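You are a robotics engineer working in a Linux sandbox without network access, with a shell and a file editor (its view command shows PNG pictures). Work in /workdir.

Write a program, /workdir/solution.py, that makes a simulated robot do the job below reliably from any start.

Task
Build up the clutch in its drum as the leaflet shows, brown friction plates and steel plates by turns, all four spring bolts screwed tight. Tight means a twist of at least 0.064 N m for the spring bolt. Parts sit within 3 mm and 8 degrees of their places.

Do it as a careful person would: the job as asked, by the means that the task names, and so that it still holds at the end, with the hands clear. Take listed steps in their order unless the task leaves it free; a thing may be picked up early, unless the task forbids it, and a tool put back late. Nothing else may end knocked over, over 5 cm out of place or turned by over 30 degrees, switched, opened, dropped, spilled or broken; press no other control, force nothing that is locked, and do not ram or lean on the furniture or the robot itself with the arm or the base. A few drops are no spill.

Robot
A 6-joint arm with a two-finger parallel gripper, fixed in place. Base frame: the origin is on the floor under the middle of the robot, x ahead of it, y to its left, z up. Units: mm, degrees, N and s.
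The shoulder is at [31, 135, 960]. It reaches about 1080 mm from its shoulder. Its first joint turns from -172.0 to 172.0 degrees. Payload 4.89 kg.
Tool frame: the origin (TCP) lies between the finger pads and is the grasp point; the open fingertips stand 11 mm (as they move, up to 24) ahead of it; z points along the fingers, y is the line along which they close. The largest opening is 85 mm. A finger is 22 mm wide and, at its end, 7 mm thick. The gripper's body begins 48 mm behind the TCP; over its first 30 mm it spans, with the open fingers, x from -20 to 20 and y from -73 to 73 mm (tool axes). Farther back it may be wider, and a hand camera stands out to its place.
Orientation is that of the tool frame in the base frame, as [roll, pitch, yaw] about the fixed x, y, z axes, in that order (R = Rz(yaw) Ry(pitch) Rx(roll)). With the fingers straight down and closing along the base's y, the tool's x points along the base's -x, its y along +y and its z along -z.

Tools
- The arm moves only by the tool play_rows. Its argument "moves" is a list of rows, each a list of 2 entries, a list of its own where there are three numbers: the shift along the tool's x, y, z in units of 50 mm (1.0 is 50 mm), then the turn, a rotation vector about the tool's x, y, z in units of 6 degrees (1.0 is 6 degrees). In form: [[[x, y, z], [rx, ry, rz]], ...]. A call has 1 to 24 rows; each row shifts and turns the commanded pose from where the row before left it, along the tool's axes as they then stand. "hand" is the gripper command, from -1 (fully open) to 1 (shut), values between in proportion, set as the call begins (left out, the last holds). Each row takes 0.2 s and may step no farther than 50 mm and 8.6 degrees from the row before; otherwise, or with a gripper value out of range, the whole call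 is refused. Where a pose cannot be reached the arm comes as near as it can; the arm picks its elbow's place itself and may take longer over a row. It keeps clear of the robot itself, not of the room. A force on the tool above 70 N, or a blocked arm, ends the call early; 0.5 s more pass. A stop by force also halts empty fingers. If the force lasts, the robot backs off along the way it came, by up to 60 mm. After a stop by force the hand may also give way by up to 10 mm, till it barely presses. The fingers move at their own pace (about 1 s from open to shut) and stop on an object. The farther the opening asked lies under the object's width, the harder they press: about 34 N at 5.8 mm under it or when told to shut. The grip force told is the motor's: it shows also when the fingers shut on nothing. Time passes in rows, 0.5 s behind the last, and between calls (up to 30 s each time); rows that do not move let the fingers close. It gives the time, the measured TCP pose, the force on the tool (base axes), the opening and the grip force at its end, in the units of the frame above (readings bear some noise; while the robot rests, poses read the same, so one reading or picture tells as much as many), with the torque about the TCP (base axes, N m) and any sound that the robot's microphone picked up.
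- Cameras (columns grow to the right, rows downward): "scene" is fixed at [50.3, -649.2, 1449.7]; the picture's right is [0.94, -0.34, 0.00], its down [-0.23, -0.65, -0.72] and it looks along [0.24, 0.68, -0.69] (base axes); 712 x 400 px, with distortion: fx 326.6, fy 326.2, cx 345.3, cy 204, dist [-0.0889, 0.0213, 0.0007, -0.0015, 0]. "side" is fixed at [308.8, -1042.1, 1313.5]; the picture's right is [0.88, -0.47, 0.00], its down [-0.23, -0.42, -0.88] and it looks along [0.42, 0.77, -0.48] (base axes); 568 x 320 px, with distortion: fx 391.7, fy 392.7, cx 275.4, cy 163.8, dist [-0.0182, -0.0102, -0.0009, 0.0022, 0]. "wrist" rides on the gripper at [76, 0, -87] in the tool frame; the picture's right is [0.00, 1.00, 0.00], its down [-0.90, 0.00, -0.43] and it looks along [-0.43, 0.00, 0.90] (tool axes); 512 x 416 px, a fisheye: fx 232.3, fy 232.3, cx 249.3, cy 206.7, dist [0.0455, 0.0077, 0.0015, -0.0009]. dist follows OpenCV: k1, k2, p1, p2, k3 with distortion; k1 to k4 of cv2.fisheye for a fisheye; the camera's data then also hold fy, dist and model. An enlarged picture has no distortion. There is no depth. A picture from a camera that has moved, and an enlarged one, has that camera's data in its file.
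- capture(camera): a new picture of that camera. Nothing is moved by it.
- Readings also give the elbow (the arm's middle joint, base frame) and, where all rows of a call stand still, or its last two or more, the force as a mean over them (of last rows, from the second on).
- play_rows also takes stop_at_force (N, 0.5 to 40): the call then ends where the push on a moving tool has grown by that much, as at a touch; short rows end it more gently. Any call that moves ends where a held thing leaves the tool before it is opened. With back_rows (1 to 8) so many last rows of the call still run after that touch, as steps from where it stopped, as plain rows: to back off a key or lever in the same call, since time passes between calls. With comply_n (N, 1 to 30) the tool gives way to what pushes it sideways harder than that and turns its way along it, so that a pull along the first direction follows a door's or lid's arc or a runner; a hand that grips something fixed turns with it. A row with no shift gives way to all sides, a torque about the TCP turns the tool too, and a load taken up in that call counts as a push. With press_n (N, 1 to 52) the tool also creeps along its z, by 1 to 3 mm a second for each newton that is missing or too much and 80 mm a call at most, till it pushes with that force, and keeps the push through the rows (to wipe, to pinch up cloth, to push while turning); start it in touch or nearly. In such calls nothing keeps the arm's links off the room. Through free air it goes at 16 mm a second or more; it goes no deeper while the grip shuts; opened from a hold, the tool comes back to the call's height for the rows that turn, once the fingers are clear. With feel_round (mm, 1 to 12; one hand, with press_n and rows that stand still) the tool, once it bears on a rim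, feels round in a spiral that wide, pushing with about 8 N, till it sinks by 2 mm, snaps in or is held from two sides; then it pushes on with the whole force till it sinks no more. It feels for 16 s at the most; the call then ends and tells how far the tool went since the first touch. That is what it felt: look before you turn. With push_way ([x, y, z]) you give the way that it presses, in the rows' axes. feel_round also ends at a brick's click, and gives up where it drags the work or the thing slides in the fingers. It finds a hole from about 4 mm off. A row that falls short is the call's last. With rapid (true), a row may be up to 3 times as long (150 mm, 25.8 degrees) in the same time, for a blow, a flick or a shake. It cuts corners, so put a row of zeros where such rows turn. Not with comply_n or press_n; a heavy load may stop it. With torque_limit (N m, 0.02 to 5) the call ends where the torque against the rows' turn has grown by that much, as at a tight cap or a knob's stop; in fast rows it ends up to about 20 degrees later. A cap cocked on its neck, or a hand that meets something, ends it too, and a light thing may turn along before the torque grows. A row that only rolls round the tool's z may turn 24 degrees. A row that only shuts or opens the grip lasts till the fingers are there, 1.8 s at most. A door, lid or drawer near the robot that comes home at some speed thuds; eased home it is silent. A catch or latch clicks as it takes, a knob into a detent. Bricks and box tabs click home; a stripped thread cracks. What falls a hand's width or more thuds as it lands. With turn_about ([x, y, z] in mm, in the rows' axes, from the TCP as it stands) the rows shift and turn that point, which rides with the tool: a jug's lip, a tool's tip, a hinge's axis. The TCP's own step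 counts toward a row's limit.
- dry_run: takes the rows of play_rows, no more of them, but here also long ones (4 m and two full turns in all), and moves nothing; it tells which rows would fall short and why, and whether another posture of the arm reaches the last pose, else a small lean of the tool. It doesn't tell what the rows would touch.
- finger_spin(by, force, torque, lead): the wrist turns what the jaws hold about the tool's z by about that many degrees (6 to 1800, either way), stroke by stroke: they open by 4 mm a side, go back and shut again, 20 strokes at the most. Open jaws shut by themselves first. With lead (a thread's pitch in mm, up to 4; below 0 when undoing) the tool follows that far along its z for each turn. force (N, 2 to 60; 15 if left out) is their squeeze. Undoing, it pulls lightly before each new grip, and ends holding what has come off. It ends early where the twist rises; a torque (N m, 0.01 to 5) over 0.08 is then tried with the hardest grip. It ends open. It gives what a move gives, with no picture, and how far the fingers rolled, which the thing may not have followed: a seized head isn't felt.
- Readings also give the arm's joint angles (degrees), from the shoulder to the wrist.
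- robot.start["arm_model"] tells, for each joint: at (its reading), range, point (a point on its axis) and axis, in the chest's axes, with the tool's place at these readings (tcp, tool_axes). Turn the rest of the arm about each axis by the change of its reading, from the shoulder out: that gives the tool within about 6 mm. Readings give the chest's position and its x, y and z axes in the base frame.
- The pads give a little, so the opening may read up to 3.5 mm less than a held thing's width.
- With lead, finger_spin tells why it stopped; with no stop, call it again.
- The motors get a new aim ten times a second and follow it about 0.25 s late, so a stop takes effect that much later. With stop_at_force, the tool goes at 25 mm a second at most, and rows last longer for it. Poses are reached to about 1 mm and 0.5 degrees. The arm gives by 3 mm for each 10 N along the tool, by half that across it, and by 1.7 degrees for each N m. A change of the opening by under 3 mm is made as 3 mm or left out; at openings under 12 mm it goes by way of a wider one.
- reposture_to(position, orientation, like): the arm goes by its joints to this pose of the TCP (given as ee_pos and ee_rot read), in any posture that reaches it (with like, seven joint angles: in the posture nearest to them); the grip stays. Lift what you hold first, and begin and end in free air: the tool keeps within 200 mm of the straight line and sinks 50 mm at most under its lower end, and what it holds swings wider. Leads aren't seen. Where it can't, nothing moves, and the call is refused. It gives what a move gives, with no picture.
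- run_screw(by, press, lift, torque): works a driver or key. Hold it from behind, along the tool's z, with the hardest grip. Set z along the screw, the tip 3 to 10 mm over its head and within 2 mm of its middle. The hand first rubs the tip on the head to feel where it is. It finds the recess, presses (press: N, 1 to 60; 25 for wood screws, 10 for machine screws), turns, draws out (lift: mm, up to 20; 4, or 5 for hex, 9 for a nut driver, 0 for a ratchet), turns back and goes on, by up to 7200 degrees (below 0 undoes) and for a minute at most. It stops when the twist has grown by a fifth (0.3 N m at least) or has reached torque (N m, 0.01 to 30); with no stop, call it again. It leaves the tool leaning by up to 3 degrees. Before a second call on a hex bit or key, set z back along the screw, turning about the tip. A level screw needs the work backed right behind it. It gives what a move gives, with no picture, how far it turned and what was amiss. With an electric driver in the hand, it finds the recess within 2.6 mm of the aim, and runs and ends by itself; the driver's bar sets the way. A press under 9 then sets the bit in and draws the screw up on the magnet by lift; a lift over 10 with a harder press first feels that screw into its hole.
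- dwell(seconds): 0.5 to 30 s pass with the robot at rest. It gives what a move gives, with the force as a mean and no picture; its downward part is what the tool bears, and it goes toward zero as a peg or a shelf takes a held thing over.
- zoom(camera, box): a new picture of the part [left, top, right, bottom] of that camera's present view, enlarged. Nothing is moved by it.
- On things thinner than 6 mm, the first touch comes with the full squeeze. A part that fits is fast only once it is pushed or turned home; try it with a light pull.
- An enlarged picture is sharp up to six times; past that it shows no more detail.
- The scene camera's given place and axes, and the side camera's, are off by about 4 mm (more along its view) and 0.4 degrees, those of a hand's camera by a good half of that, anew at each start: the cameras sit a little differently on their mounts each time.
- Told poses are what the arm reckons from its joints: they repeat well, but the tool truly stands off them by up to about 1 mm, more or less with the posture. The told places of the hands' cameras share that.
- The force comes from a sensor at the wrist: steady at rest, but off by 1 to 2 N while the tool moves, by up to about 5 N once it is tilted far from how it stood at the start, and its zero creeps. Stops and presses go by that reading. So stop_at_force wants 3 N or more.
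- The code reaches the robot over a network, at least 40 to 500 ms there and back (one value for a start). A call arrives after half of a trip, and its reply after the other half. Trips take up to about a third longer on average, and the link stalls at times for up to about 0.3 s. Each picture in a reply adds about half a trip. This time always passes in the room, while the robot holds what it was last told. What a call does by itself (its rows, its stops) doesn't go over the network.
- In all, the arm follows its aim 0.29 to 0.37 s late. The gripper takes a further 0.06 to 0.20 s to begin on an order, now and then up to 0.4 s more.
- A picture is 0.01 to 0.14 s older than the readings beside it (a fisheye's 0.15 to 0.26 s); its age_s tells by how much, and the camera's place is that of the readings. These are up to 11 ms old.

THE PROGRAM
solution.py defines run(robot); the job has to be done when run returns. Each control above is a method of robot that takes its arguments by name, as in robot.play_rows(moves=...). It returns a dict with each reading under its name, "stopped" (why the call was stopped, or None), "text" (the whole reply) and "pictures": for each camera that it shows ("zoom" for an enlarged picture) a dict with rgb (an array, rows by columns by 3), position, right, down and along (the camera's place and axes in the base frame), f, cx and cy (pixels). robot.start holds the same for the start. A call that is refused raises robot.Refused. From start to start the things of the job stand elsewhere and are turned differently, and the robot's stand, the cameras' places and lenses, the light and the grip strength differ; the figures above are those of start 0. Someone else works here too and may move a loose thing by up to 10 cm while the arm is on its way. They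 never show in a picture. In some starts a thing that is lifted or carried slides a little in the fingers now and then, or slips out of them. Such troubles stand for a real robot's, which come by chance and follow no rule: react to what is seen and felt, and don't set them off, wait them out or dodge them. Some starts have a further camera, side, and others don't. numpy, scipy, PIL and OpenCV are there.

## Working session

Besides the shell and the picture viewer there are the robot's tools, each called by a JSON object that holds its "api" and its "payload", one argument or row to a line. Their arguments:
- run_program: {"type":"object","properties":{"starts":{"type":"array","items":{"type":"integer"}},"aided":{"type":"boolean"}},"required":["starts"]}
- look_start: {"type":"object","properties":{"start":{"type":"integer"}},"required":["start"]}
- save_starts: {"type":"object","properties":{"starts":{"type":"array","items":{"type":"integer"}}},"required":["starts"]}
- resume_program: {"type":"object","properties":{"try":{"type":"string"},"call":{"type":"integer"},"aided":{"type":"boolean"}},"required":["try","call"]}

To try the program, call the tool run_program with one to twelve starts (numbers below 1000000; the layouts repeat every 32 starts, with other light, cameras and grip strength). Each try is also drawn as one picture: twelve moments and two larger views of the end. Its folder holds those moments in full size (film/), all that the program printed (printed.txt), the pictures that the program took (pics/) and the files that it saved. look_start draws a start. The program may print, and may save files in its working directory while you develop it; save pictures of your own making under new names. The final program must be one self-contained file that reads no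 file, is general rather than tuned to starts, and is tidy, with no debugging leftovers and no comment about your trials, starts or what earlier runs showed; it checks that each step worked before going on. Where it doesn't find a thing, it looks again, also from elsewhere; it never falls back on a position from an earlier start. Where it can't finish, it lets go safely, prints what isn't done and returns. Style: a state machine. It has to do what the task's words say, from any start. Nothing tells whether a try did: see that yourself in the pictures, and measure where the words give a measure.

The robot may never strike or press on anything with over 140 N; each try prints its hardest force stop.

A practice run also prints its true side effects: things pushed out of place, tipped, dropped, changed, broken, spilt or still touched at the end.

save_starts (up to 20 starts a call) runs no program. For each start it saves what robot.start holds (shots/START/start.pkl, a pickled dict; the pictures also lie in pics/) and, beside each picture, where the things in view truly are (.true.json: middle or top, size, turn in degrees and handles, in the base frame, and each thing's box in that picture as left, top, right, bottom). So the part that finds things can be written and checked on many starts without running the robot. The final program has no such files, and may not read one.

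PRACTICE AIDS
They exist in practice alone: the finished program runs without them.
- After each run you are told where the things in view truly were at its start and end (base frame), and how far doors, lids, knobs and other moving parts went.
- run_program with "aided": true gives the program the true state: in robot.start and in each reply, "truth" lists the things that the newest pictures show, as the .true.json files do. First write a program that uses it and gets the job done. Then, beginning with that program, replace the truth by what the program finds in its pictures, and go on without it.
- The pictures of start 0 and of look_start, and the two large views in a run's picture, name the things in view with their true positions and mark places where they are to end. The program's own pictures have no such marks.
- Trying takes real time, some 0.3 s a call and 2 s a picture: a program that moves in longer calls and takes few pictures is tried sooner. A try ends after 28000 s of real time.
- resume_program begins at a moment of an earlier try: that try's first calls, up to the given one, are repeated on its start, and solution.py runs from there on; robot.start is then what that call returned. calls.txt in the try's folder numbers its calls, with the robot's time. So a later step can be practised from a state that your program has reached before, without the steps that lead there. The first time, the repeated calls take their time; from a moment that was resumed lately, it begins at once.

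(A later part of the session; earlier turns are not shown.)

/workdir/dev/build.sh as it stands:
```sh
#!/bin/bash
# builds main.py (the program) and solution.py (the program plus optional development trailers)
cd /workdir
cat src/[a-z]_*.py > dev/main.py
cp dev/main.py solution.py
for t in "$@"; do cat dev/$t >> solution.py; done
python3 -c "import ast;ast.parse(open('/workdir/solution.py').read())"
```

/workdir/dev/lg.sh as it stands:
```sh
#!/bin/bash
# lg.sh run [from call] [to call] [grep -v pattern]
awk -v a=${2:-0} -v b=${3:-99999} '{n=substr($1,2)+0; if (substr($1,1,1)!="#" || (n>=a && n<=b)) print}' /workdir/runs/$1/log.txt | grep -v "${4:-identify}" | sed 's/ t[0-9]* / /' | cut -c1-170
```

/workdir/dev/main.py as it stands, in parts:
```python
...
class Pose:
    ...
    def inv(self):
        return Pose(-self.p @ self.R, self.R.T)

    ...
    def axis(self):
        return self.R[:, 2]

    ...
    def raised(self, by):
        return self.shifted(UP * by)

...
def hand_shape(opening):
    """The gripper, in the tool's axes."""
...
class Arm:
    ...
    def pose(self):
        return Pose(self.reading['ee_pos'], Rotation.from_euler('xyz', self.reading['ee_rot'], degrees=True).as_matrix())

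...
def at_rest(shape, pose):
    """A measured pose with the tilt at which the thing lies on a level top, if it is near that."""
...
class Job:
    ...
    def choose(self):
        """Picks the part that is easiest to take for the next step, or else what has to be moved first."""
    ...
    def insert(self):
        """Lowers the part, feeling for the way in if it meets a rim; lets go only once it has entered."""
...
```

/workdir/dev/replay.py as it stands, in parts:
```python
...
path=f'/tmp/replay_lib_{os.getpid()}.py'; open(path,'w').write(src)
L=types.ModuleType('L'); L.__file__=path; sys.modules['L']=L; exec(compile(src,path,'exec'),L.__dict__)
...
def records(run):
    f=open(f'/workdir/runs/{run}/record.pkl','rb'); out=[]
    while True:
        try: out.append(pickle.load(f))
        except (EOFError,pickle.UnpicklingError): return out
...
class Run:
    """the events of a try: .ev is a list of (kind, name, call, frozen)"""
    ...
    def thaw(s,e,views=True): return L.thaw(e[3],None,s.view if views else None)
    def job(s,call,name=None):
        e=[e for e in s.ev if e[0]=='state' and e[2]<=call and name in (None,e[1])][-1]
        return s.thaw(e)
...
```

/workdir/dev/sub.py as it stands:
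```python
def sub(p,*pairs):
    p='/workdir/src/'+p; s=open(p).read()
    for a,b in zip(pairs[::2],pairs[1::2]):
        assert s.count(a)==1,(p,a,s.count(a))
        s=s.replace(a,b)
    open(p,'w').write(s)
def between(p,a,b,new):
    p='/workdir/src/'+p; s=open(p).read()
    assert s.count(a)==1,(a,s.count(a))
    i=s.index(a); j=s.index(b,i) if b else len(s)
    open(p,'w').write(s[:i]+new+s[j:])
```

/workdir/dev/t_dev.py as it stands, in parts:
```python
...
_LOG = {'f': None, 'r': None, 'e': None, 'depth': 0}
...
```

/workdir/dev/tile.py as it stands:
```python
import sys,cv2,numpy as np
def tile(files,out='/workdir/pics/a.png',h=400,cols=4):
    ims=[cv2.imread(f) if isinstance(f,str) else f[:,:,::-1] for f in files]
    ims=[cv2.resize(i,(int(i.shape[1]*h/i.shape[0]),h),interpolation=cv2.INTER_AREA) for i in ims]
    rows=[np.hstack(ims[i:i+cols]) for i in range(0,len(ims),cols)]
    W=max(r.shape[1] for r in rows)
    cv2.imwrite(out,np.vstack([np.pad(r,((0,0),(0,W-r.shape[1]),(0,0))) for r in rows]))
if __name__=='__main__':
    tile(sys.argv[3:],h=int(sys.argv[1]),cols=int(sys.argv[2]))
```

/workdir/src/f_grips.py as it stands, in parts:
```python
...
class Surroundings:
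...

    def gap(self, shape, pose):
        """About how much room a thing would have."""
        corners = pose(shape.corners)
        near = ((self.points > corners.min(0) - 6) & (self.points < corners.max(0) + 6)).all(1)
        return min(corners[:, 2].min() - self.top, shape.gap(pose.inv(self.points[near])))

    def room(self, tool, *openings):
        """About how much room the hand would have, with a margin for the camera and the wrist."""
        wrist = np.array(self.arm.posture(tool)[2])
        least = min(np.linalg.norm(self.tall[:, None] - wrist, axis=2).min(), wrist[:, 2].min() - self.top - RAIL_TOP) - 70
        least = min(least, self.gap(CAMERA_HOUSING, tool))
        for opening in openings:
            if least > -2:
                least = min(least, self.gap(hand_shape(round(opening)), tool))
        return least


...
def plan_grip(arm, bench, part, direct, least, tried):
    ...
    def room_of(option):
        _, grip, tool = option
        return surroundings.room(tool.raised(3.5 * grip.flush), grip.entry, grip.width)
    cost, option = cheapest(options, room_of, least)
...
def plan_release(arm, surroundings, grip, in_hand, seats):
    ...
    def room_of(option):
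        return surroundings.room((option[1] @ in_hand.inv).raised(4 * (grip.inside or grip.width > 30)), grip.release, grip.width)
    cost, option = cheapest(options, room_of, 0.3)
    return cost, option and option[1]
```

```bash
cd /workdir; dev/lg.sh 028_start70 48 100 | grep -v "choose\|locate\|down" | cut -c1-120; cat > /tmp/b.py <<'E'
import sys,time; sys.path.insert(0,'/workdir/dev')
from replay import *
R=Run('028_start70')
for e in R.ev:
    if e[0]=='state' and e[1]=='grasp':
        j=R.thaw(e,False)
        if j.part.shape is L.WASHER:
            t=j.part.pose@j.grip.tool; print(e[2],'y',t.R[:,1].round(2),'axis',t.axis.round(2),'washer in tool',t.inv(j.part.middle).round(1))
rec=records('024_start70')
for i,(n,k,r) in enumerate(rec[1:],1):
    if k.get('hand') and abs(k['hand']-0.294)<0.01 and i in range(125,185): print(i,r['ee_pos'],r['ee_rot'],r['opening'],r['ft_torque'])
for i,(n,k,r) in enumerate(R.rec[1:],1):
    if k.get('hand') and abs(k['hand']-0.294)<0.01: print(i,r['ee_pos'],r['ee_rot'],r['opening'],r['ft_torque'],r['ft_force'])
E
python3 /tmp/b.py
```

```text
#48 grasp lean 24.00 entry 43 cost 24.80 flush
#55 flush [-0.2 -0.2 -1.4] [-0.1 -0.4 0.0] [0.5 1.0 3.4] [-1.5 1.3 0.2]
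#56 gripped 35.10 18.60
#57 STOPPED stopped in row 3: the held thing left the tool; the commanded pose is now the measured one
#57 dropped stopped in row 3: the held thing left the tool; the commanded pose is now the measured one P[520.1 -252.7 78
#68 grasp lean 24.00 entry 43 cost 24.80 flush
#74 flush [-0.0 0.4 -1.3] [-0.1 -0.0 0.2] [0.2 -0.6 3.6] [1.0 0.8 -0.6]
#75 STOPPED stopped in row 1: the held thing left the tool; the commanded pose is now the measured one
#75 gripped 30.30 0.10
#80 grasp lean 24.00 entry 43 cost 24.80 flush
#86 flush [-0.0 -0.3 -1.3] [-0.2 -0.1 0.4] [0.0 0.3 3.4] [-0.2 0.9 0.0]
#87 gripped 35.10 17.30
#88 carry 2.89 [770.5 -215.6 800.0]
#90 held washer [-0.8 -0.7 1.8] [0.2 0.6 0.2] 0.92
#90 place [-0.0 -0.2 0.2] 0.90
#92 insert False 0.02 [-0.9 0.5 0.0] [0.5 0.4 0.8]
#99 verify washer [-0.2 0.0 0.2] 1.99 0.00 0.99
3 y [ 0.34  0.94 -0.  ] axis [-0.38  0.14 -0.91] washer in tool [-9.8  0.  22.4]
16 y [-0.17  0.98  0.  ] axis [-0.4  -0.07 -0.91] washer in tool [-9.8  0.  22.4]
36 y [ 0.34  0.94 -0.  ] axis [-0.38  0.14 -0.91] washer in tool [-9.8 -0.  22.4]
48 y [-0.17  0.98 -0.  ] axis [-0.4  -0.07 -0.91] washer in tool [-9.8  0.  22.4]
68 y [ 0.34  0.94 -0.  ] axis [-0.38  0.14 -0.91] washer in tool [-9.8  0.  22.4]
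80 y [-0.17  0.98 -0.  ] axis [-0.4  -0.07 -0.91] washer in tool [-9.8  0.  22.4]
128 [521.0, -387.3, 765.4] [-179.8, 34.9, -179.6] 35.1 [0.16, -0.06, 0.1]
140 [527.2, -386.6, 765.7] [179.9, 24.7, -179.7] 35.1 [0.0, -0.02, 0.0]
153 [527.1, -387.2, 765.7] [-179.9, 25.0, -179.7] 35.1 [0.1, -0.02, 0.05]
165 [532.5, -387.2, 765.2] [-180.0, 12.2, -179.6] 35.1 [0.07, 0.01, 0.01]
178 [533.0, -387.3, 765.1] [180.0, 11.8, -179.7] 35.1 [0.07, -0.02, 0.02]
11 [522.5, -249.8, 767.8] [-179.9, -23.8, 159.8] 29.1 [-0.16, -0.01, 0.05] [1.8, 0.1, 12.0]
24 [521.4, -250.2, 766.2] [179.9, -23.8, -169.8] 35.7 [0.03, 0.18, -0.01] [0.1, 0.8, 6.5]
43 [522.1, -251.7, 768.3] [179.9, -24.1, 160.2] 30.3 [-0.11, 0.01, 0.01] [0.1, 0.7, 1.7]
56 [521.1, -252.6, 765.9] [179.9, -23.6, -170.1] 35.1 [0.02, 0.15, -0.01] [-0.5, 0.5, 6.3]
75 [522.4, -254.1, 768.0] [179.9, -23.8, 160.3] 30.3 [-0.1, 0.03, 0.03] [0.9, 0.3, 3.1]
87 [521.2, -254.3, 765.8] [180.0, -23.7, -170.4] 35.1 [-0.13, 0.1, 0.05] [1.2, -0.1, 5.9]
```

```bash
cd /workdir; cat > /tmp/e.py <<'E'
import sys; sys.path.insert(0,'/workdir/dev')
from sub import *
sub('f_grips.py',
'''    def gap(self, shape, pose):
        """About how much room a thing would have."""
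        corners = pose(shape.corners)
        near = ((self.points > corners.min(0) - 6) & (self.points < corners.max(0) + 6)).all(1)
        return min(corners[:, 2].min() - self.top, shape.gap(pose.inv(self.points[near])))

    def room(self, tool, *openings):''',
'''    def gap(self, shape, pose, flush=False):
        """About how much room a thing would have; if it is flush, apart from the top that it stands on."""
        corners = pose(shape.corners)
        low, high = corners.min(0) - [6, 6, -2.5 if flush else 6], corners.max(0) + 6
        near = ((self.points > low) & (self.points < high)).all(1)
        return min(corners[:, 2].min() - self.top + 6 * flush, shape.gap(pose.inv(self.points[near])))

    def room(self, tool, openings, flush=False):''',
"self.gap(hand_shape(round(opening)), tool))","self.gap(hand_shape(round(opening)), tool, flush))",
"surroundings.room(tool.raised(3.5 * grip.flush), grip.entry, grip.width)","surroundings.room(tool, (grip.entry, grip.width), grip.flush)",
"grip.release, grip.width)\n","(grip.release, grip.width))\n")
E
python3 /tmp/e.py; cat > /tmp/b.py <<'E'
import sys,time; sys.path.insert(0,'/workdir/dev')
from replay import *
L._LOG['f']=sys.stdout
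for run,c in (('020_start70',78),('020_start196',55)):
    R=Run(run); j=R.job(c,'choose'); j.part=None
    for t in j.bench.loose: t.pose=L.at_rest(*t)
    j.choose(); tool=j.part.pose@j.grip.tool
    print(run,tool.axis.round(2),tool.R[:,1].round(2),j.grip.flush)
E
python3 /tmp/b.py; dev/build.sh t_dev.py
```

```text
 choose <washer [520.4 -245.9 740.6] y0 t0.0> False 38.02
020_start70 [-0.4   0.07 -0.91] [0.17 0.98 0.  ] True
 choose <washer [719.8 -349.2 780.4] y0 t0.0> False 40.56
020_start196 [ 0.22  0.6  -0.77] [ 0.94 -0.34 -0.  ] True
```

{"api": "run_program", "payload": {
  "starts": [224,225,226,227,228,229,231,232,233,236,237,239]
}}

```text
start 224: the program ran to its end; ended at 88 s after 37 calls; force stops 0; side effects: none; picture: runs/029_start224/film.png
truly, at the start (base frame, mm): bronze thrust washer middle [610.0, -236.0, 758.0], turned -90.0 degrees; clutch hub middle [626.0, -127.0, 765.0], turned -94.0 degrees; brown friction plate middle [692.0, 204.0, 759.0], turned -98.0 degrees; steel plate middle [826.0, -452.0, 758.0], turned -85.0 degrees; brown friction plate middle [669.0, 56.0, 759.0], turned -88.0 degrees; steel plate middle [821.0, -602.0, 758.0], turned -71.0 degrees; brown friction plate middle [850.0, 180.0, 759.0], turned -78.0 degrees; steel plate middle [661.0, -597.0, 758.0], turned -57.0 degrees; brown friction plate middle [828.0, 32.0, 759.0], turned -68.0 degrees; pressure plate middle [792.0, -446.0, 769.0], turned 18.0 degrees; blue clutch spring middle [719.0, -252.0, 760.0], turned 173.0 degrees; blue clutch spring middle [759.0, -274.0, 759.0], turned 72.0 degrees; blue clutch spring middle [813.0, -329.0, 751.0], turned 178.0 degrees; blue clutch spring middle [655.0, -326.0, 760.0], turned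 -90.0 degrees; spring bolt middle [655.0, -236.0, 765.0], turned -90.0 degrees; spring bolt middle [655.0, -281.0, 765.0], turned -90.0 degrees
truly, at the end (base frame, mm): bronze thrust washer middle [610.0, -236.0, 758.0], turned -90.0 degrees; clutch hub middle [626.0, -127.0, 765.0], turned -94.0 degrees; brown friction plate middle [692.0, 204.0, 759.0], turned -98.0 degrees; steel plate middle [826.0, -452.0, 758.0], turned -85.0 degrees; brown friction plate middle [669.0, 56.0, 759.0], turned -88.0 degrees; steel plate middle [821.0, -602.0, 758.0], turned -71.0 degrees; brown friction plate middle [850.0, 180.0, 759.0], turned -78.0 degrees; steel plate middle [661.0, -597.0, 758.0], turned -57.0 degrees; brown friction plate middle [828.0, 32.0, 759.0], turned -68.0 degrees; pressure plate middle [792.0, -446.0, 769.0], turned 18.0 degrees; blue clutch spring middle [719.0, -252.0, 760.0], turned 173.0 degrees; blue clutch spring middle [759.0, -274.0, 759.0], turned 72.0 degrees; blue clutch spring middle [813.0, -329.0, 751.0], turned 178.0 degrees; blue clutch spring middle [655.0, -326.0, 760.0], turned -90.0 degrees; spring bolt middle [655.0, -236.0, 765.0], turned -90.0 degrees; spring bolt middle [655.0, -281.0, 765.0], turned -90.0 degrees
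                                                              ~~~~~~~~^~~~~~~~~~~~
TypeError: can't multiply sequence by non-int of type 'numpy.bool'

start 225: the program ran to its end; ended at 103 s after 45 calls; force stops 0; side effects: none; picture: runs/029_start225/film.png
truly, at the start (base frame, mm): bronze thrust washer middle [610.0, -236.0, 758.0], turned -90.0 degrees; clutch hub middle [602.0, -144.0, 765.0], turned 179.0 degrees; brown friction plate middle [674.0, 188.0, 759.0], turned -79.0 degrees; steel plate middle [822.0, -456.0, 758.0], turned -66.0 degrees; brown friction plate middle [703.0, 41.0, 759.0], turned -69.0 degrees; steel plate middle [866.0, -599.0, 758.0], turned -52.0 degrees; brown friction plate middle [831.0, 219.0, 759.0], turned -59.0 degrees; steel plate middle [714.0, -646.0, 758.0], turned -38.0 degrees; brown friction plate middle [860.0, 72.0, 759.0], turned -49.0 degrees; pressure plate middle [687.0, -502.0, 767.0], turned 6.0 degrees; blue clutch spring middle [777.0, -134.0, 759.0], turned 126.0 degrees; blue clutch spring middle [731.0, -279.0, 755.0], turned 88.0 degrees; blue clutch spring middle [754.0, -318.0, 751.0], turned 46.0 degrees; blue clutch spring middle [655.0, -326.0, 760.0], turned -90.0 degrees; spring bolt middle [689.0, -205.0, 752.0], turned -180.0 degrees; spring bolt middle [655.0, -281.0, 765.0], turned -90.0 degrees
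truly, at the end (base frame, mm): bronze thrust washer middle [610.0, -236.0, 758.0], turned -90.0 degrees; clutch hub middle [602.0, -144.0, 765.0], turned 179.0 degrees; brown friction plate middle [674.0, 188.0, 759.0], turned -79.0 degrees; steel plate middle [822.0, -456.0, 758.0], turned -66.0 degrees; brown friction plate middle [703.0, 41.0, 759.0], turned -69.0 degrees; steel plate middle [866.0, -599.0, 758.0], turned -52.0 degrees; brown friction plate middle [831.0, 219.0, 759.0], turned -59.0 degrees; steel plate middle [714.0, -646.0, 758.0], turned -38.0 degrees; brown friction plate middle [860.0, 72.0, 759.0], turned -49.0 degrees; pressure plate middle [687.0, -502.0, 767.0], turned 6.0 degrees; blue clutch spring middle [777.0, -134.0, 759.0], turned 126.0 degrees; blue clutch spring middle [731.0, -279.0, 755.0], turned 88.0 degrees; blue clutch spring middle [754.0, -318.0, 751.0], turned 46.0 degrees; blue clutch spring middle [655.0, -326.0, 760.0], turned -90.0 degrees; spring bolt middle [689.0, -205.0, 752.0], turned -180.0 degrees; spring bolt middle [655.0, -281.0, 765.0], turned -90.0 degrees
                                                              ~~~~~~~~^~~~~~~~~~~~
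TypeError: can't multiply sequence by non-int of type 'numpy.bool'

start 226: the program ran to its end; ended at 90 s after 41 calls; force stops 0; side effects: none; picture: runs/029_start226/film.png
truly, at the start (base frame, mm): bronze thrust washer middle [599.0, -120.0, 758.0], turned -85.0 degrees; clutch hub middle [653.0, 6.0, 765.0], turned -80.0 degrees; brown friction plate middle [684.0, 341.0, 759.0], turned -88.0 degrees; steel plate middle [835.0, -300.0, 758.0], turned -78.0 degrees; brown friction plate middle [689.0, 191.0, 759.0], turned -78.0 degrees; steel plate middle [848.0, -449.0, 758.0], turned -64.0 degrees; brown friction plate middle [844.0, 346.0, 759.0], turned -68.0 degrees; steel plate middle [688.0, -463.0, 758.0], turned -50.0 degrees; brown friction plate middle [849.0, 196.0, 759.0], turned -58.0 degrees; pressure plate middle [768.0, -328.0, 767.0], turned 148.0 degrees; blue clutch spring middle [688.0, -113.0, 760.0], turned -85.0 degrees; blue clutch spring middle [741.0, -133.0, 759.0], turned 139.0 degrees; blue clutch spring middle [822.0, -173.0, 749.0], turned 10.0 degrees; blue clutch spring middle [651.0, -206.0, 760.0], turned -85.0 degrees; spring bolt middle [644.0, -116.0, 765.0], turned -85.0 degrees; spring bolt middle [647.0, -161.0, 765.0], turned -85.0 degrees
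truly, at the end (base frame, mm): bronze thrust washer middle [599.0, -120.0, 758.0], turned -85.0 degrees; clutch hub middle [653.0, 6.0, 765.0], turned -80.0 degrees; brown friction plate middle [684.0, 341.0, 759.0], turned -88.0 degrees; steel plate middle [835.0, -300.0, 758.0], turned -78.0 degrees; brown friction plate middle [689.0, 191.0, 759.0], turned -78.0 degrees; steel plate middle [848.0, -449.0, 758.0], turned -64.0 degrees; brown friction plate middle [844.0, 346.0, 759.0], turned -68.0 degrees; steel plate middle [688.0, -463.0, 758.0], turned -50.0 degrees; brown friction plate middle [849.0, 196.0, 759.0], turned -58.0 degrees; pressure plate middle [768.0, -328.0, 767.0], turned 148.0 degrees; blue clutch spring middle [688.0, -113.0, 760.0], turned -85.0 degrees; blue clutch spring middle [741.0, -133.0, 759.0], turned 139.0 degrees; blue clutch spring middle [822.0, -173.0, 749.0], turned 10.0 degrees; blue clutch spring middle [651.0, -206.0, 760.0], turned -85.0 degrees; spring bolt middle [644.0, -116.0, 765.0], turned -85.0 degrees; spring bolt middle [647.0, -161.0, 765.0], turned -85.0 degrees
                                                              ~~~~~~~~^~~~~~~~~~~~
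TypeError: can't multiply sequence by non-int of type 'numpy.bool'

start 227: the program ran to its end; ended at 87 s after 37 calls; force stops 0; side effects: none; picture: runs/029_start227/film.png
truly, at the start (base frame, mm): bronze thrust washer middle [656.0, -89.0, 758.0], turned -89.0 degrees; clutch hub middle [700.0, 13.0, 765.0], turned -90.0 degrees; brown friction plate middle [743.0, 357.0, 759.0], turned -93.0 degrees; steel plate middle [861.0, -306.0, 758.0], turned -76.0 degrees; brown friction plate middle [735.0, 207.0, 759.0], turned -83.0 degrees; steel plate middle [879.0, -455.0, 758.0], turned -62.0 degrees; brown friction plate middle [903.0, 349.0, 759.0], turned -73.0 degrees; steel plate middle [720.0, -474.0, 758.0], turned -48.0 degrees; brown friction plate middle [895.0, 199.0, 759.0], turned -63.0 degrees; pressure plate middle [790.0, -333.0, 767.0], turned -154.0 degrees; blue clutch spring middle [769.0, -4.0, 749.0], turned 87.0 degrees; blue clutch spring middle [747.0, -132.0, 760.0], turned -89.0 degrees; blue clutch spring middle [866.0, -182.0, 751.0], turned 119.0 degrees; blue clutch spring middle [661.0, -156.0, 760.0], turned -54.0 degrees; spring bolt middle [728.0, -73.0, 761.0], turned -169.0 degrees; spring bolt middle [702.0, -133.0, 765.0], turned -89.0 degrees
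truly, at the end (base frame, mm): bronze thrust washer middle [656.0, -89.0, 758.0], turned -89.0 degrees; clutch hub middle [700.0, 13.0, 765.0], turned -90.0 degrees; brown friction plate middle [743.0, 357.0, 759.0], turned -93.0 degrees; steel plate middle [861.0, -306.0, 758.0], turned -76.0 degrees; brown friction plate middle [735.0, 207.0, 759.0], turned -83.0 degrees; steel plate middle [879.0, -455.0, 758.0], turned -62.0 degrees; brown friction plate middle [903.0, 349.0, 759.0], turned -73.0 degrees; steel plate middle [720.0, -474.0, 758.0], turned -48.0 degrees; brown friction plate middle [895.0, 199.0, 759.0], turned -63.0 degrees; pressure plate middle [790.0, -333.0, 767.0], turned -154.0 degrees; blue clutch spring middle [769.0, -4.0, 749.0], turned 87.0 degrees; blue clutch spring middle [747.0, -132.0, 760.0], turned -89.0 degrees; blue clutch spring middle [866.0, -182.0, 751.0], turned 119.0 degrees; blue clutch spring middle [661.0, -156.0, 760.0], turned -54.0 degrees; spring bolt middle [728.0, -73.0, 761.0], turned -169.0 degrees; spring bolt middle [702.0, -133.0, 765.0], turned -89.0 degrees
                                                              ~~~~~~~~^~~~~~~~~~~~
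TypeError: can't multiply sequence by non-int of type 'numpy.bool'

start 228: the program ran to its end; ended at 88 s after 37 calls; force stops 0; side effects: none; picture: runs/029_start228/film.png
truly, at the start (base frame, mm): bronze thrust washer middle [547.0, -245.0, 758.0], turned -135.0 degrees; clutch hub middle [656.0, -204.0, 765.0], turned -134.0 degrees; brown friction plate middle [895.0, -1.0, 759.0], turned -138.0 degrees; steel plate middle [541.0, -583.0, 758.0], turned -133.0 degrees; brown friction plate middle [784.0, -101.0, 759.0], turned -128.0 degrees; steel plate middle [425.0, -678.0, 758.0], turned -119.0 degrees; brown friction plate middle [1002.0, -120.0, 759.0], turned -118.0 degrees; steel plate middle [323.0, -555.0, 758.0], turned -105.0 degrees; brown friction plate middle [891.0, -220.0, 759.0], turned -108.0 degrees; pressure plate middle [405.0, -474.0, 767.0], turned 1.0 degrees; blue clutch spring middle [611.0, -308.0, 760.0], turned -135.0 degrees; blue clutch spring middle [618.0, -383.0, 759.0], turned -177.0 degrees; blue clutch spring middle [666.0, -449.0, 759.0], turned -29.0 degrees; blue clutch spring middle [516.0, -340.0, 760.0], turned -135.0 degrees; spring bolt middle [579.0, -276.0, 765.0], turned -135.0 degrees; spring bolt middle [547.0, -308.0, 765.0], turned -135.0 degrees
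truly, at the end (base frame, mm): bronze thrust washer middle [547.0, -245.0, 758.0], turned -135.0 degrees; clutch hub middle [656.0, -204.0, 765.0], turned -134.0 degrees; brown friction plate middle [895.0, -1.0, 759.0], turned -138.0 degrees; steel plate middle [541.0, -583.0, 758.0], turned -133.0 degrees; brown friction plate middle [784.0, -101.0, 759.0], turned -128.0 degrees; steel plate middle [425.0, -678.0, 758.0], turned -119.0 degrees; brown friction plate middle [1002.0, -120.0, 759.0], turned -118.0 degrees; steel plate middle [323.0, -555.0, 758.0], turned -105.0 degrees; brown friction plate middle [891.0, -220.0, 759.0], turned -108.0 degrees; pressure plate middle [405.0, -474.0, 767.0], turned 1.0 degrees; blue clutch spring middle [611.0, -308.0, 760.0], turned -135.0 degrees; blue clutch spring middle [618.0, -383.0, 759.0], turned -177.0 degrees; blue clutch spring middle [666.0, -449.0, 759.0], turned -29.0 degrees; blue clutch spring middle [516.0, -340.0, 760.0], turned -135.0 degrees; spring bolt middle [579.0, -276.0, 765.0], turned -135.0 degrees; spring bolt middle [547.0, -308.0, 765.0], turned -135.0 degrees
                                                              ~~~~~~~~^~~~~~~~~~~~
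TypeError: can't multiply sequence by non-int of type 'numpy.bool'

start 229: the program ran to its end; ended at 84 s after 38 calls; force stops 0; side effects: none; picture: runs/029_start229/film.png
truly, at the start (base frame, mm): bronze thrust washer middle [710.0, -186.0, 758.0], turned -90.0 degrees; clutch hub middle [752.0, -82.0, 765.0], turned -93.0 degrees; brown friction plate middle [764.0, 239.0, 759.0], turned -95.0 degrees; steel plate middle [968.0, -468.0, 758.0], turned -102.0 degrees; brown friction plate middle [750.0, 90.0, 759.0], turned -85.0 degrees; steel plate middle [918.0, -610.0, 758.0], turned -88.0 degrees; brown friction plate middle [923.0, 225.0, 759.0], turned -75.0 degrees; steel plate middle [767.0, -557.0, 758.0], turned -74.0 degrees; brown friction plate middle [910.0, 75.0, 759.0], turned -65.0 degrees; pressure plate middle [779.0, -507.0, 769.0], turned -12.0 degrees; blue clutch spring middle [800.0, -186.0, 760.0], turned -90.0 degrees; blue clutch spring middle [831.0, -240.0, 760.0], turned 128.0 degrees; blue clutch spring middle [861.0, -294.0, 751.0], turned -71.0 degrees; blue clutch spring middle [755.0, -276.0, 760.0], turned -90.0 degrees; spring bolt middle [755.0, -186.0, 765.0], turned -90.0 degrees; spring bolt middle [755.0, -231.0, 765.0], turned -90.0 degrees
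truly, at the end (base frame, mm): bronze thrust washer middle [710.0, -186.0, 758.0], turned -90.0 degrees; clutch hub middle [752.0, -82.0, 765.0], turned -93.0 degrees; brown friction plate middle [764.0, 239.0, 759.0], turned -95.0 degrees; steel plate middle [968.0, -468.0, 758.0], turned -102.0 degrees; brown friction plate middle [750.0, 90.0, 759.0], turned -85.0 degrees; steel plate middle [918.0, -610.0, 758.0], turned -88.0 degrees; brown friction plate middle [923.0, 225.0, 759.0], turned -75.0 degrees; steel plate middle [767.0, -557.0, 758.0], turned -74.0 degrees; brown friction plate middle [910.0, 75.0, 759.0], turned -65.0 degrees; pressure plate middle [779.0, -507.0, 769.0], turned -12.0 degrees; blue clutch spring middle [800.0, -186.0, 760.0], turned -90.0 degrees; blue clutch spring middle [831.0, -240.0, 760.0], turned 128.0 degrees; blue clutch spring middle [861.0, -294.0, 751.0], turned -71.0 degrees; blue clutch spring middle [755.0, -276.0, 760.0], turned -90.0 degrees; spring bolt middle [755.0, -186.0, 765.0], turned -90.0 degrees; spring bolt middle [755.0, -231.0, 765.0], turned -90.0 degrees
                                                              ~~~~~~~~^~~~~~~~~~~~
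TypeError: can't multiply sequence by non-int of type 'numpy.bool'

start 231: the program ran to its end; ended at 82 s after 33 calls; force stops 0; side effects: none; picture: runs/029_start231/film.png
truly, at the start (base frame, mm): bronze thrust washer middle [650.0, -108.0, 758.0], turned -78.0 degrees; clutch hub middle [700.0, 13.0, 765.0], turned -90.0 degrees; brown friction plate middle [767.0, 377.0, 759.0], turned -106.0 degrees; steel plate middle [901.0, -346.0, 758.0], turned -91.0 degrees; brown friction plate middle [725.0, 233.0, 759.0], turned -96.0 degrees; steel plate middle [881.0, -494.0, 758.0], turned -77.0 degrees; brown friction plate middle [921.0, 332.0, 759.0], turned -86.0 degrees; steel plate middle [722.0, -473.0, 758.0], turned -63.0 degrees; brown friction plate middle [879.0, 188.0, 759.0], turned -76.0 degrees; pressure plate middle [776.0, -384.0, 767.0], turned 10.0 degrees; blue clutch spring middle [746.0, -70.0, 760.0], turned -52.0 degrees; blue clutch spring middle [826.0, -166.0, 749.0], turned 177.0 degrees; blue clutch spring middle [757.0, -177.0, 760.0], turned -78.0 degrees; blue clutch spring middle [713.0, -187.0, 760.0], turned -78.0 degrees; spring bolt middle [694.0, -99.0, 765.0], turned -78.0 degrees; spring bolt middle [726.0, -128.0, 761.0], turned 5.0 degrees
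truly, at the end (base frame, mm): bronze thrust washer middle [650.0, -108.0, 758.0], turned -78.0 degrees; clutch hub middle [700.0, 13.0, 765.0], turned -90.0 degrees; brown friction plate middle [767.0, 377.0, 759.0], turned -106.0 degrees; steel plate middle [901.0, -346.0, 758.0], turned -91.0 degrees; brown friction plate middle [725.0, 233.0, 759.0], turned -96.0 degrees; steel plate middle [881.0, -494.0, 758.0], turned -77.0 degrees; brown friction plate middle [921.0, 332.0, 759.0], turned -86.0 degrees; steel plate middle [722.0, -473.0, 758.0], turned -63.0 degrees; brown friction plate middle [879.0, 188.0, 759.0], turned -76.0 degrees; pressure plate middle [776.0, -384.0, 767.0], turned 10.0 degrees; blue clutch spring middle [746.0, -70.0, 760.0], turned -52.0 degrees; blue clutch spring middle [826.0, -166.0, 749.0], turned 177.0 degrees; blue clutch spring middle [757.0, -177.0, 760.0], turned -78.0 degrees; blue clutch spring middle [713.0, -187.0, 760.0], turned -78.0 degrees; spring bolt middle [694.0, -99.0, 765.0], turned -78.0 degrees; spring bolt middle [726.0, -128.0, 761.0], turned 5.0 degrees
                                                              ~~~~~~~~^~~~~~~~~~~~
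TypeError: can't multiply sequence by non-int of type 'numpy.bool'

start 232: the program ran to its end; ended at 76 s after 33 calls; force stops 0; side effects: none; picture: runs/029_start232/film.png
truly, at the start (base frame, mm): bronze thrust washer middle [660.0, -236.0, 758.0], turned -90.0 degrees; clutch hub middle [690.0, -130.0, 765.0], turned -95.0 degrees; brown friction plate middle [781.0, 222.0, 759.0], turned -101.0 degrees; steel plate middle [922.0, -497.0, 758.0], turned -97.0 degrees; brown friction plate middle [752.0, 75.0, 759.0], turned -91.0 degrees; steel plate middle [885.0, -642.0, 758.0], turned -83.0 degrees; brown friction plate middle [938.0, 192.0, 759.0], turned -81.0 degrees; steel plate middle [730.0, -603.0, 758.0], turned -69.0 degrees; brown friction plate middle [909.0, 44.0, 759.0], turned -71.0 degrees; pressure plate middle [729.0, -503.0, 769.0], turned 114.0 degrees; blue clutch spring middle [788.0, -186.0, 759.0], turned 54.0 degrees; blue clutch spring middle [801.0, -280.0, 759.0], turned -174.0 degrees; blue clutch spring middle [794.0, -336.0, 749.0], turned -90.0 degrees; blue clutch spring middle [705.0, -326.0, 760.0], turned -90.0 degrees; spring bolt middle [705.0, -236.0, 765.0], turned -90.0 degrees; spring bolt middle [705.0, -281.0, 765.0], turned -90.0 degrees
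truly, at the end (base frame, mm): bronze thrust washer middle [660.0, -236.0, 758.0], turned -90.0 degrees; clutch hub middle [690.0, -130.0, 765.0], turned -95.0 degrees; brown friction plate middle [781.0, 222.0, 759.0], turned -101.0 degrees; steel plate middle [922.0, -497.0, 758.0], turned -97.0 degrees; brown friction plate middle [752.0, 75.0, 759.0], turned -91.0 degrees; steel plate middle [885.0, -642.0, 758.0], turned -83.0 degrees; brown friction plate middle [938.0, 192.0, 759.0], turned -81.0 degrees; steel plate middle [730.0, -603.0, 758.0], turned -69.0 degrees; brown friction plate middle [909.0, 44.0, 759.0], turned -71.0 degrees; pressure plate middle [729.0, -503.0, 769.0], turned 114.0 degrees; blue clutch spring middle [788.0, -186.0, 759.0], turned 54.0 degrees; blue clutch spring middle [801.0, -280.0, 759.0], turned -174.0 degrees; blue clutch spring middle [794.0, -336.0, 749.0], turned -90.0 degrees; blue clutch spring middle [705.0, -326.0, 760.0], turned -90.0 degrees; spring bolt middle [705.0, -236.0, 765.0], turned -90.0 degrees; spring bolt middle [705.0, -281.0, 765.0], turned -90.0 degrees
                                                              ~~~~~~~~^~~~~~~~~~~~
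TypeError: can't multiply sequence by non-int of type 'numpy.bool'

start 233: the program ran to its end; ended at 83 s after 37 calls; force stops 0; side effects: none; picture: runs/029_start233/film.png
truly, at the start (base frame, mm): bronze thrust washer middle [560.0, 114.0, 758.0], turned -90.0 degrees; clutch hub middle [592.0, 218.0, 765.0], turned -94.0 degrees; brown friction plate middle [658.0, 553.0, 759.0], turned -89.0 degrees; steel plate middle [799.0, -128.0, 758.0], turned -90.0 degrees; brown friction plate middle [662.0, 403.0, 759.0], turned -79.0 degrees; steel plate middle [781.0, -277.0, 758.0], turned -76.0 degrees; brown friction plate middle [818.0, 557.0, 759.0], turned -69.0 degrees; steel plate middle [623.0, -258.0, 758.0], turned -62.0 degrees; brown friction plate middle [822.0, 407.0, 759.0], turned -59.0 degrees; pressure plate middle [639.0, -161.0, 769.0], turned -11.0 degrees; blue clutch spring middle [666.0, 177.0, 749.0], turned -91.0 degrees; blue clutch spring middle [650.0, 69.0, 760.0], turned -90.0 degrees; blue clutch spring middle [797.0, 28.0, 749.0], turned 9.0 degrees; blue clutch spring middle [605.0, 24.0, 760.0], turned -90.0 degrees; spring bolt middle [605.0, 114.0, 765.0], turned -90.0 degrees; spring bolt middle [605.0, 69.0, 765.0], turned -90.0 degrees
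truly, at the end (base frame, mm): bronze thrust washer middle [560.0, 114.0, 758.0], turned -90.0 degrees; clutch hub middle [592.0, 218.0, 765.0], turned -94.0 degrees; brown friction plate middle [658.0, 553.0, 759.0], turned -89.0 degrees; steel plate middle [799.0, -128.0, 758.0], turned -90.0 degrees; brown friction plate middle [662.0, 403.0, 759.0], turned -79.0 degrees; steel plate middle [781.0, -277.0, 758.0], turned -76.0 degrees; brown friction plate middle [818.0, 557.0, 759.0], turned -69.0 degrees; steel plate middle [623.0, -258.0, 758.0], turned -62.0 degrees; brown friction plate middle [822.0, 407.0, 759.0], turned -59.0 degrees; pressure plate middle [639.0, -161.0, 769.0], turned -11.0 degrees; blue clutch spring middle [666.0, 177.0, 749.0], turned -91.0 degrees; blue clutch spring middle [650.0, 69.0, 760.0], turned -90.0 degrees; blue clutch spring middle [797.0, 28.0, 749.0], turned 9.0 degrees; blue clutch spring middle [605.0, 24.0, 760.0], turned -90.0 degrees; spring bolt middle [605.0, 114.0, 765.0], turned -90.0 degrees; spring bolt middle [605.0, 69.0, 765.0], turned -90.0 degrees
                                                              ~~~~~~~~^~~~~~~~~~~~
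TypeError: can't multiply sequence by non-int of type 'numpy.bool'

start 236: the program ran to its end; ended at 73 s after 33 calls; force stops 0; side effects: none; picture: runs/029_start236/film.png
truly, at the start (base frame, mm): bronze thrust washer middle [610.0, -286.0, 758.0], turned -90.0 degrees; clutch hub middle [648.0, -170.0, 765.0], turned -83.0 degrees; brown friction plate middle [666.0, 146.0, 759.0], turned -85.0 degrees; steel plate middle [854.0, -502.0, 758.0], turned -87.0 degrees; brown friction plate middle [679.0, -4.0, 759.0], turned -75.0 degrees; steel plate middle [845.0, -652.0, 758.0], turned -73.0 degrees; brown friction plate middle [825.0, 160.0, 759.0], turned -65.0 degrees; steel plate middle [685.0, -642.0, 758.0], turned -59.0 degrees; brown friction plate middle [838.0, 10.0, 759.0], turned -55.0 degrees; pressure plate middle [746.0, -521.0, 765.0], turned 163.0 degrees; blue clutch spring middle [718.0, -290.0, 760.0], turned 101.0 degrees; blue clutch spring middle [700.0, -331.0, 760.0], turned -90.0 degrees; blue clutch spring middle [757.0, -366.0, 749.0], turned -178.0 degrees; blue clutch spring middle [655.0, -376.0, 760.0], turned -90.0 degrees; spring bolt middle [645.0, -235.0, 750.0], turned -83.0 degrees; spring bolt middle [655.0, -331.0, 765.0], turned -90.0 degrees
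truly, at the end (base frame, mm): bronze thrust washer middle [610.0, -286.0, 758.0], turned -90.0 degrees; clutch hub middle [648.0, -170.0, 765.0], turned -83.0 degrees; brown friction plate middle [666.0, 146.0, 759.0], turned -85.0 degrees; steel plate middle [854.0, -502.0, 758.0], turned -87.0 degrees; brown friction plate middle [679.0, -4.0, 759.0], turned -75.0 degrees; steel plate middle [845.0, -652.0, 758.0], turned -73.0 degrees; brown friction plate middle [825.0, 160.0, 759.0], turned -65.0 degrees; steel plate middle [685.0, -642.0, 758.0], turned -59.0 degrees; brown friction plate middle [838.0, 10.0, 759.0], turned -55.0 degrees; pressure plate middle [746.0, -521.0, 765.0], turned 163.0 degrees; blue clutch spring middle [718.0, -290.0, 760.0], turned 101.0 degrees; blue clutch spring middle [700.0, -331.0, 760.0], turned -90.0 degrees; blue clutch spring middle [757.0, -366.0, 749.0], turned -178.0 degrees; blue clutch spring middle [655.0, -376.0, 760.0], turned -90.0 degrees; spring bolt middle [645.0, -235.0, 750.0], turned -83.0 degrees; spring bolt middle [655.0, -331.0, 765.0], turned -90.0 degrees
                                                              ~~~~~~~~^~~~~~~~~~~~
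TypeError: can't multiply sequence by non-int of type 'numpy.bool'

start 237: the program ran to its end; ended at 110 s after 45 calls; force stops 0; side effects: none; picture: runs/029_start237/film.png
truly, at the start (base frame, mm): bronze thrust washer middle [710.0, -136.0, 758.0], turned -90.0 degrees; clutch hub middle [729.0, -34.0, 765.0], turned -96.0 degrees; brown friction plate middle [741.0, 277.0, 759.0], turned -87.0 degrees; steel plate middle [916.0, -349.0, 758.0], turned -73.0 degrees; brown friction plate middle [748.0, 127.0, 759.0], turned -77.0 degrees; steel plate middle [942.0, -497.0, 758.0], turned -59.0 degrees; brown friction plate middle [901.0, 284.0, 759.0], turned -67.0 degrees; steel plate middle [784.0, -524.0, 758.0], turned -45.0 degrees; brown friction plate middle [907.0, 134.0, 759.0], turned -57.0 degrees; pressure plate middle [898.0, -375.0, 769.0], turned 50.0 degrees; blue clutch spring middle [862.0, -51.0, 759.0], turned -47.0 degrees; blue clutch spring middle [797.0, -157.0, 760.0], turned -123.0 degrees; blue clutch spring middle [955.0, -221.0, 751.0], turned -117.0 degrees; blue clutch spring middle [755.0, -226.0, 760.0], turned -90.0 degrees; spring bolt middle [755.0, -136.0, 765.0], turned -90.0 degrees; spring bolt middle [755.0, -181.0, 765.0], turned -90.0 degrees
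truly, at the end (base frame, mm): bronze thrust washer middle [710.0, -136.0, 758.0], turned -90.0 degrees; clutch hub middle [729.0, -34.0, 765.0], turned -96.0 degrees; brown friction plate middle [741.0, 277.0, 759.0], turned -87.0 degrees; steel plate middle [916.0, -349.0, 758.0], turned -73.0 degrees; brown friction plate middle [748.0, 127.0, 759.0], turned -77.0 degrees; steel plate middle [942.0, -497.0, 758.0], turned -59.0 degrees; brown friction plate middle [901.0, 284.0, 759.0], turned -67.0 degrees; steel plate middle [784.0, -524.0, 758.0], turned -45.0 degrees; brown friction plate middle [907.0, 134.0, 759.0], turned -57.0 degrees; pressure plate middle [898.0, -375.0, 769.0], turned 50.0 degrees; blue clutch spring middle [862.0, -51.0, 759.0], turned -47.0 degrees; blue clutch spring middle [797.0, -157.0, 760.0], turned -123.0 degrees; blue clutch spring middle [955.0, -221.0, 751.0], turned -117.0 degrees; blue clutch spring middle [755.0, -226.0, 760.0], turned -90.0 degrees; spring bolt middle [755.0, -136.0, 765.0], turned -90.0 degrees; spring bolt middle [755.0, -181.0, 765.0], turned -90.0 degrees
                                                              ~~~~~~~~^~~~~~~~~~~~
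TypeError: can't multiply sequence by non-int of type 'numpy.bool'

start 239: the program ran to its end; ended at 83 s after 37 calls; force stops 0; side effects: none; picture: runs/029_start239/film.png
truly, at the start (base frame, mm): bronze thrust washer middle [590.0, -259.0, 758.0], turned -82.0 degrees; clutch hub middle [660.0, -137.0, 765.0], turned -96.0 degrees; brown friction plate middle [681.0, 188.0, 759.0], turned -78.0 degrees; steel plate middle [842.0, -471.0, 758.0], turned -83.0 degrees; brown friction plate middle [711.0, 41.0, 759.0], turned -68.0 degrees; steel plate middle [840.0, -621.0, 758.0], turned -70.0 degrees; brown friction plate middle [838.0, 220.0, 759.0], turned -58.0 degrees; steel plate middle [680.0, -619.0, 758.0], turned -56.0 degrees; brown friction plate middle [868.0, 73.0, 759.0], turned -48.0 degrees; pressure plate middle [734.0, -478.0, 765.0], turned 10.0 degrees; blue clutch spring middle [679.0, -247.0, 760.0], turned -82.0 degrees; blue clutch spring middle [727.0, -296.0, 753.0], turned -78.0 degrees; blue clutch spring middle [872.0, -320.0, 751.0], turned -160.0 degrees; blue clutch spring middle [646.0, -342.0, 760.0], turned -82.0 degrees; spring bolt middle [634.0, -253.0, 765.0], turned -82.0 degrees; spring bolt middle [640.0, -298.0, 765.0], turned -82.0 degrees
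truly, at the end (base frame, mm): bronze thrust washer middle [590.0, -259.0, 758.0], turned -82.0 degrees; clutch hub middle [660.0, -137.0, 765.0], turned -96.0 degrees; brown friction plate middle [681.0, 188.0, 759.0], turned -78.0 degrees; steel plate middle [842.0, -471.0, 758.0], turned -83.0 degrees; brown friction plate middle [711.0, 41.0, 759.0], turned -68.0 degrees; steel plate middle [840.0, -621.0, 758.0], turned -70.0 degrees; brown friction plate middle [838.0, 220.0, 759.0], turned -58.0 degrees; steel plate middle [680.0, -619.0, 758.0], turned -56.0 degrees; brown friction plate middle [868.0, 73.0, 759.0], turned -48.0 degrees; pressure plate middle [734.0, -478.0, 765.0], turned 10.0 degrees; blue clutch spring middle [679.0, -247.0, 760.0], turned -82.0 degrees; blue clutch spring middle [727.0, -296.0, 753.0], turned -78.0 degrees; blue clutch spring middle [872.0, -320.0, 751.0], turned -160.0 degrees; blue clutch spring middle [646.0, -342.0, 760.0], turned -82.0 degrees; spring bolt middle [634.0, -253.0, 765.0], turned -82.0 degrees; spring bolt middle [640.0, -298.0, 765.0], turned -82.0 degrees
                                                              ~~~~~~~~^~~~~~~~~~~~
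TypeError: can't multiply sequence by non-int of type 'numpy.bool'
```

```bash
cd /workdir; tail -12 runs/029_start224/log.txt | cut -c1-200; python3 -c "import numpy; print(numpy.__version__)"; grep -n "\] \* [(a-z2]\|) \* (\|\* (" src/*.py | grep "\] \*\|) \* (shape\|known" | cut -c1-210
```

```text
    job.work(job.find_drum)
    ~~~~~~~~^^^^^^^^^^^^^^^
  File "solution.py", line 1222, in work
    state = state()
  File "solution.py", line 1883, in g
    return f(self)
  File "solution.py", line 1556, in grasp
    log('grasp', 'lean', between(-tool.axis, UP), 'entry', grip.entry, 'cost', grip.cost, 'flush' * grip.flush)
                                                                                          ~~~~~~~~^~~~~~~~~~~~
TypeError: can't multiply sequence by non-int of type 'numpy.bool'

#37 t88 cpu 12.59
2.3.5
src/c_arm.py:119:        way += [way[-1]] * 2 * settle
src/c_arm.py:146:        self.reading = self.robot.play_rows(moves=[STILL] * 2)
src/d_vision.py:27:        pixels = unit(rim[:, :2]) * off[:, None] * self.lens['f'] + [self.lens['cx'], self.lens['cy']]
src/d_vision.py:145:        return -field[..., 0] * (along[..., 0] ** 2 - along[..., 1] ** 2) - field[..., 1] * 2 * along[..., 0] * along[..., 1]
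src/d_vision.py:153:        track = pixels[:, None] + normal[:, None] * offsets[:, None]
src/d_vision.py:162:        peaks &= edges[:, 6:] * change[:, 1:-1].sum(2) <= 0
src/d_vision.py:192:        beyond = (points - view.eye.p) * (shape is other is SPRING)
src/e_bench.py:38:    areas = stats[:, cv2.CC_STAT_AREA] * apart(places[0, 0], places[0, 1]) ** 2
src/e_bench.py:98:        levels = [0] if board else [RAIL_TOP, 3] + [DRUM_TOP] * (apart(centre, self.drum.middle) < half + 60)
src/f_grips.py:39:        for cost, below, room in [(0, 2.5 + 2 * sine, 9), (2, 2.0, 5)] + [(20, 0, 5)] * (abs(lean) >= 24):
src/g_job.py:305:        for thing in bench.known(shape) * (shape in SMALL):
src/g_job.py:344:        for part.pose in [part.pose] + [part.pose @ Pose(UP * SPRING_LENGTH, turn([180, 0, 0]))] * (part.shape is SPRING):
src/g_job.py:499:        self.seat = seat.shifted((pose.p - guess.p) * [1, 1, 0] * (share > 0.4))
src/g_job.py:514:            arm.reading = self.robot.play_rows(moves=[STILL] * 2, press_n=8, feel_round=2.5, push_way=(arm.aim.R.T @ -UP).tolist())
```

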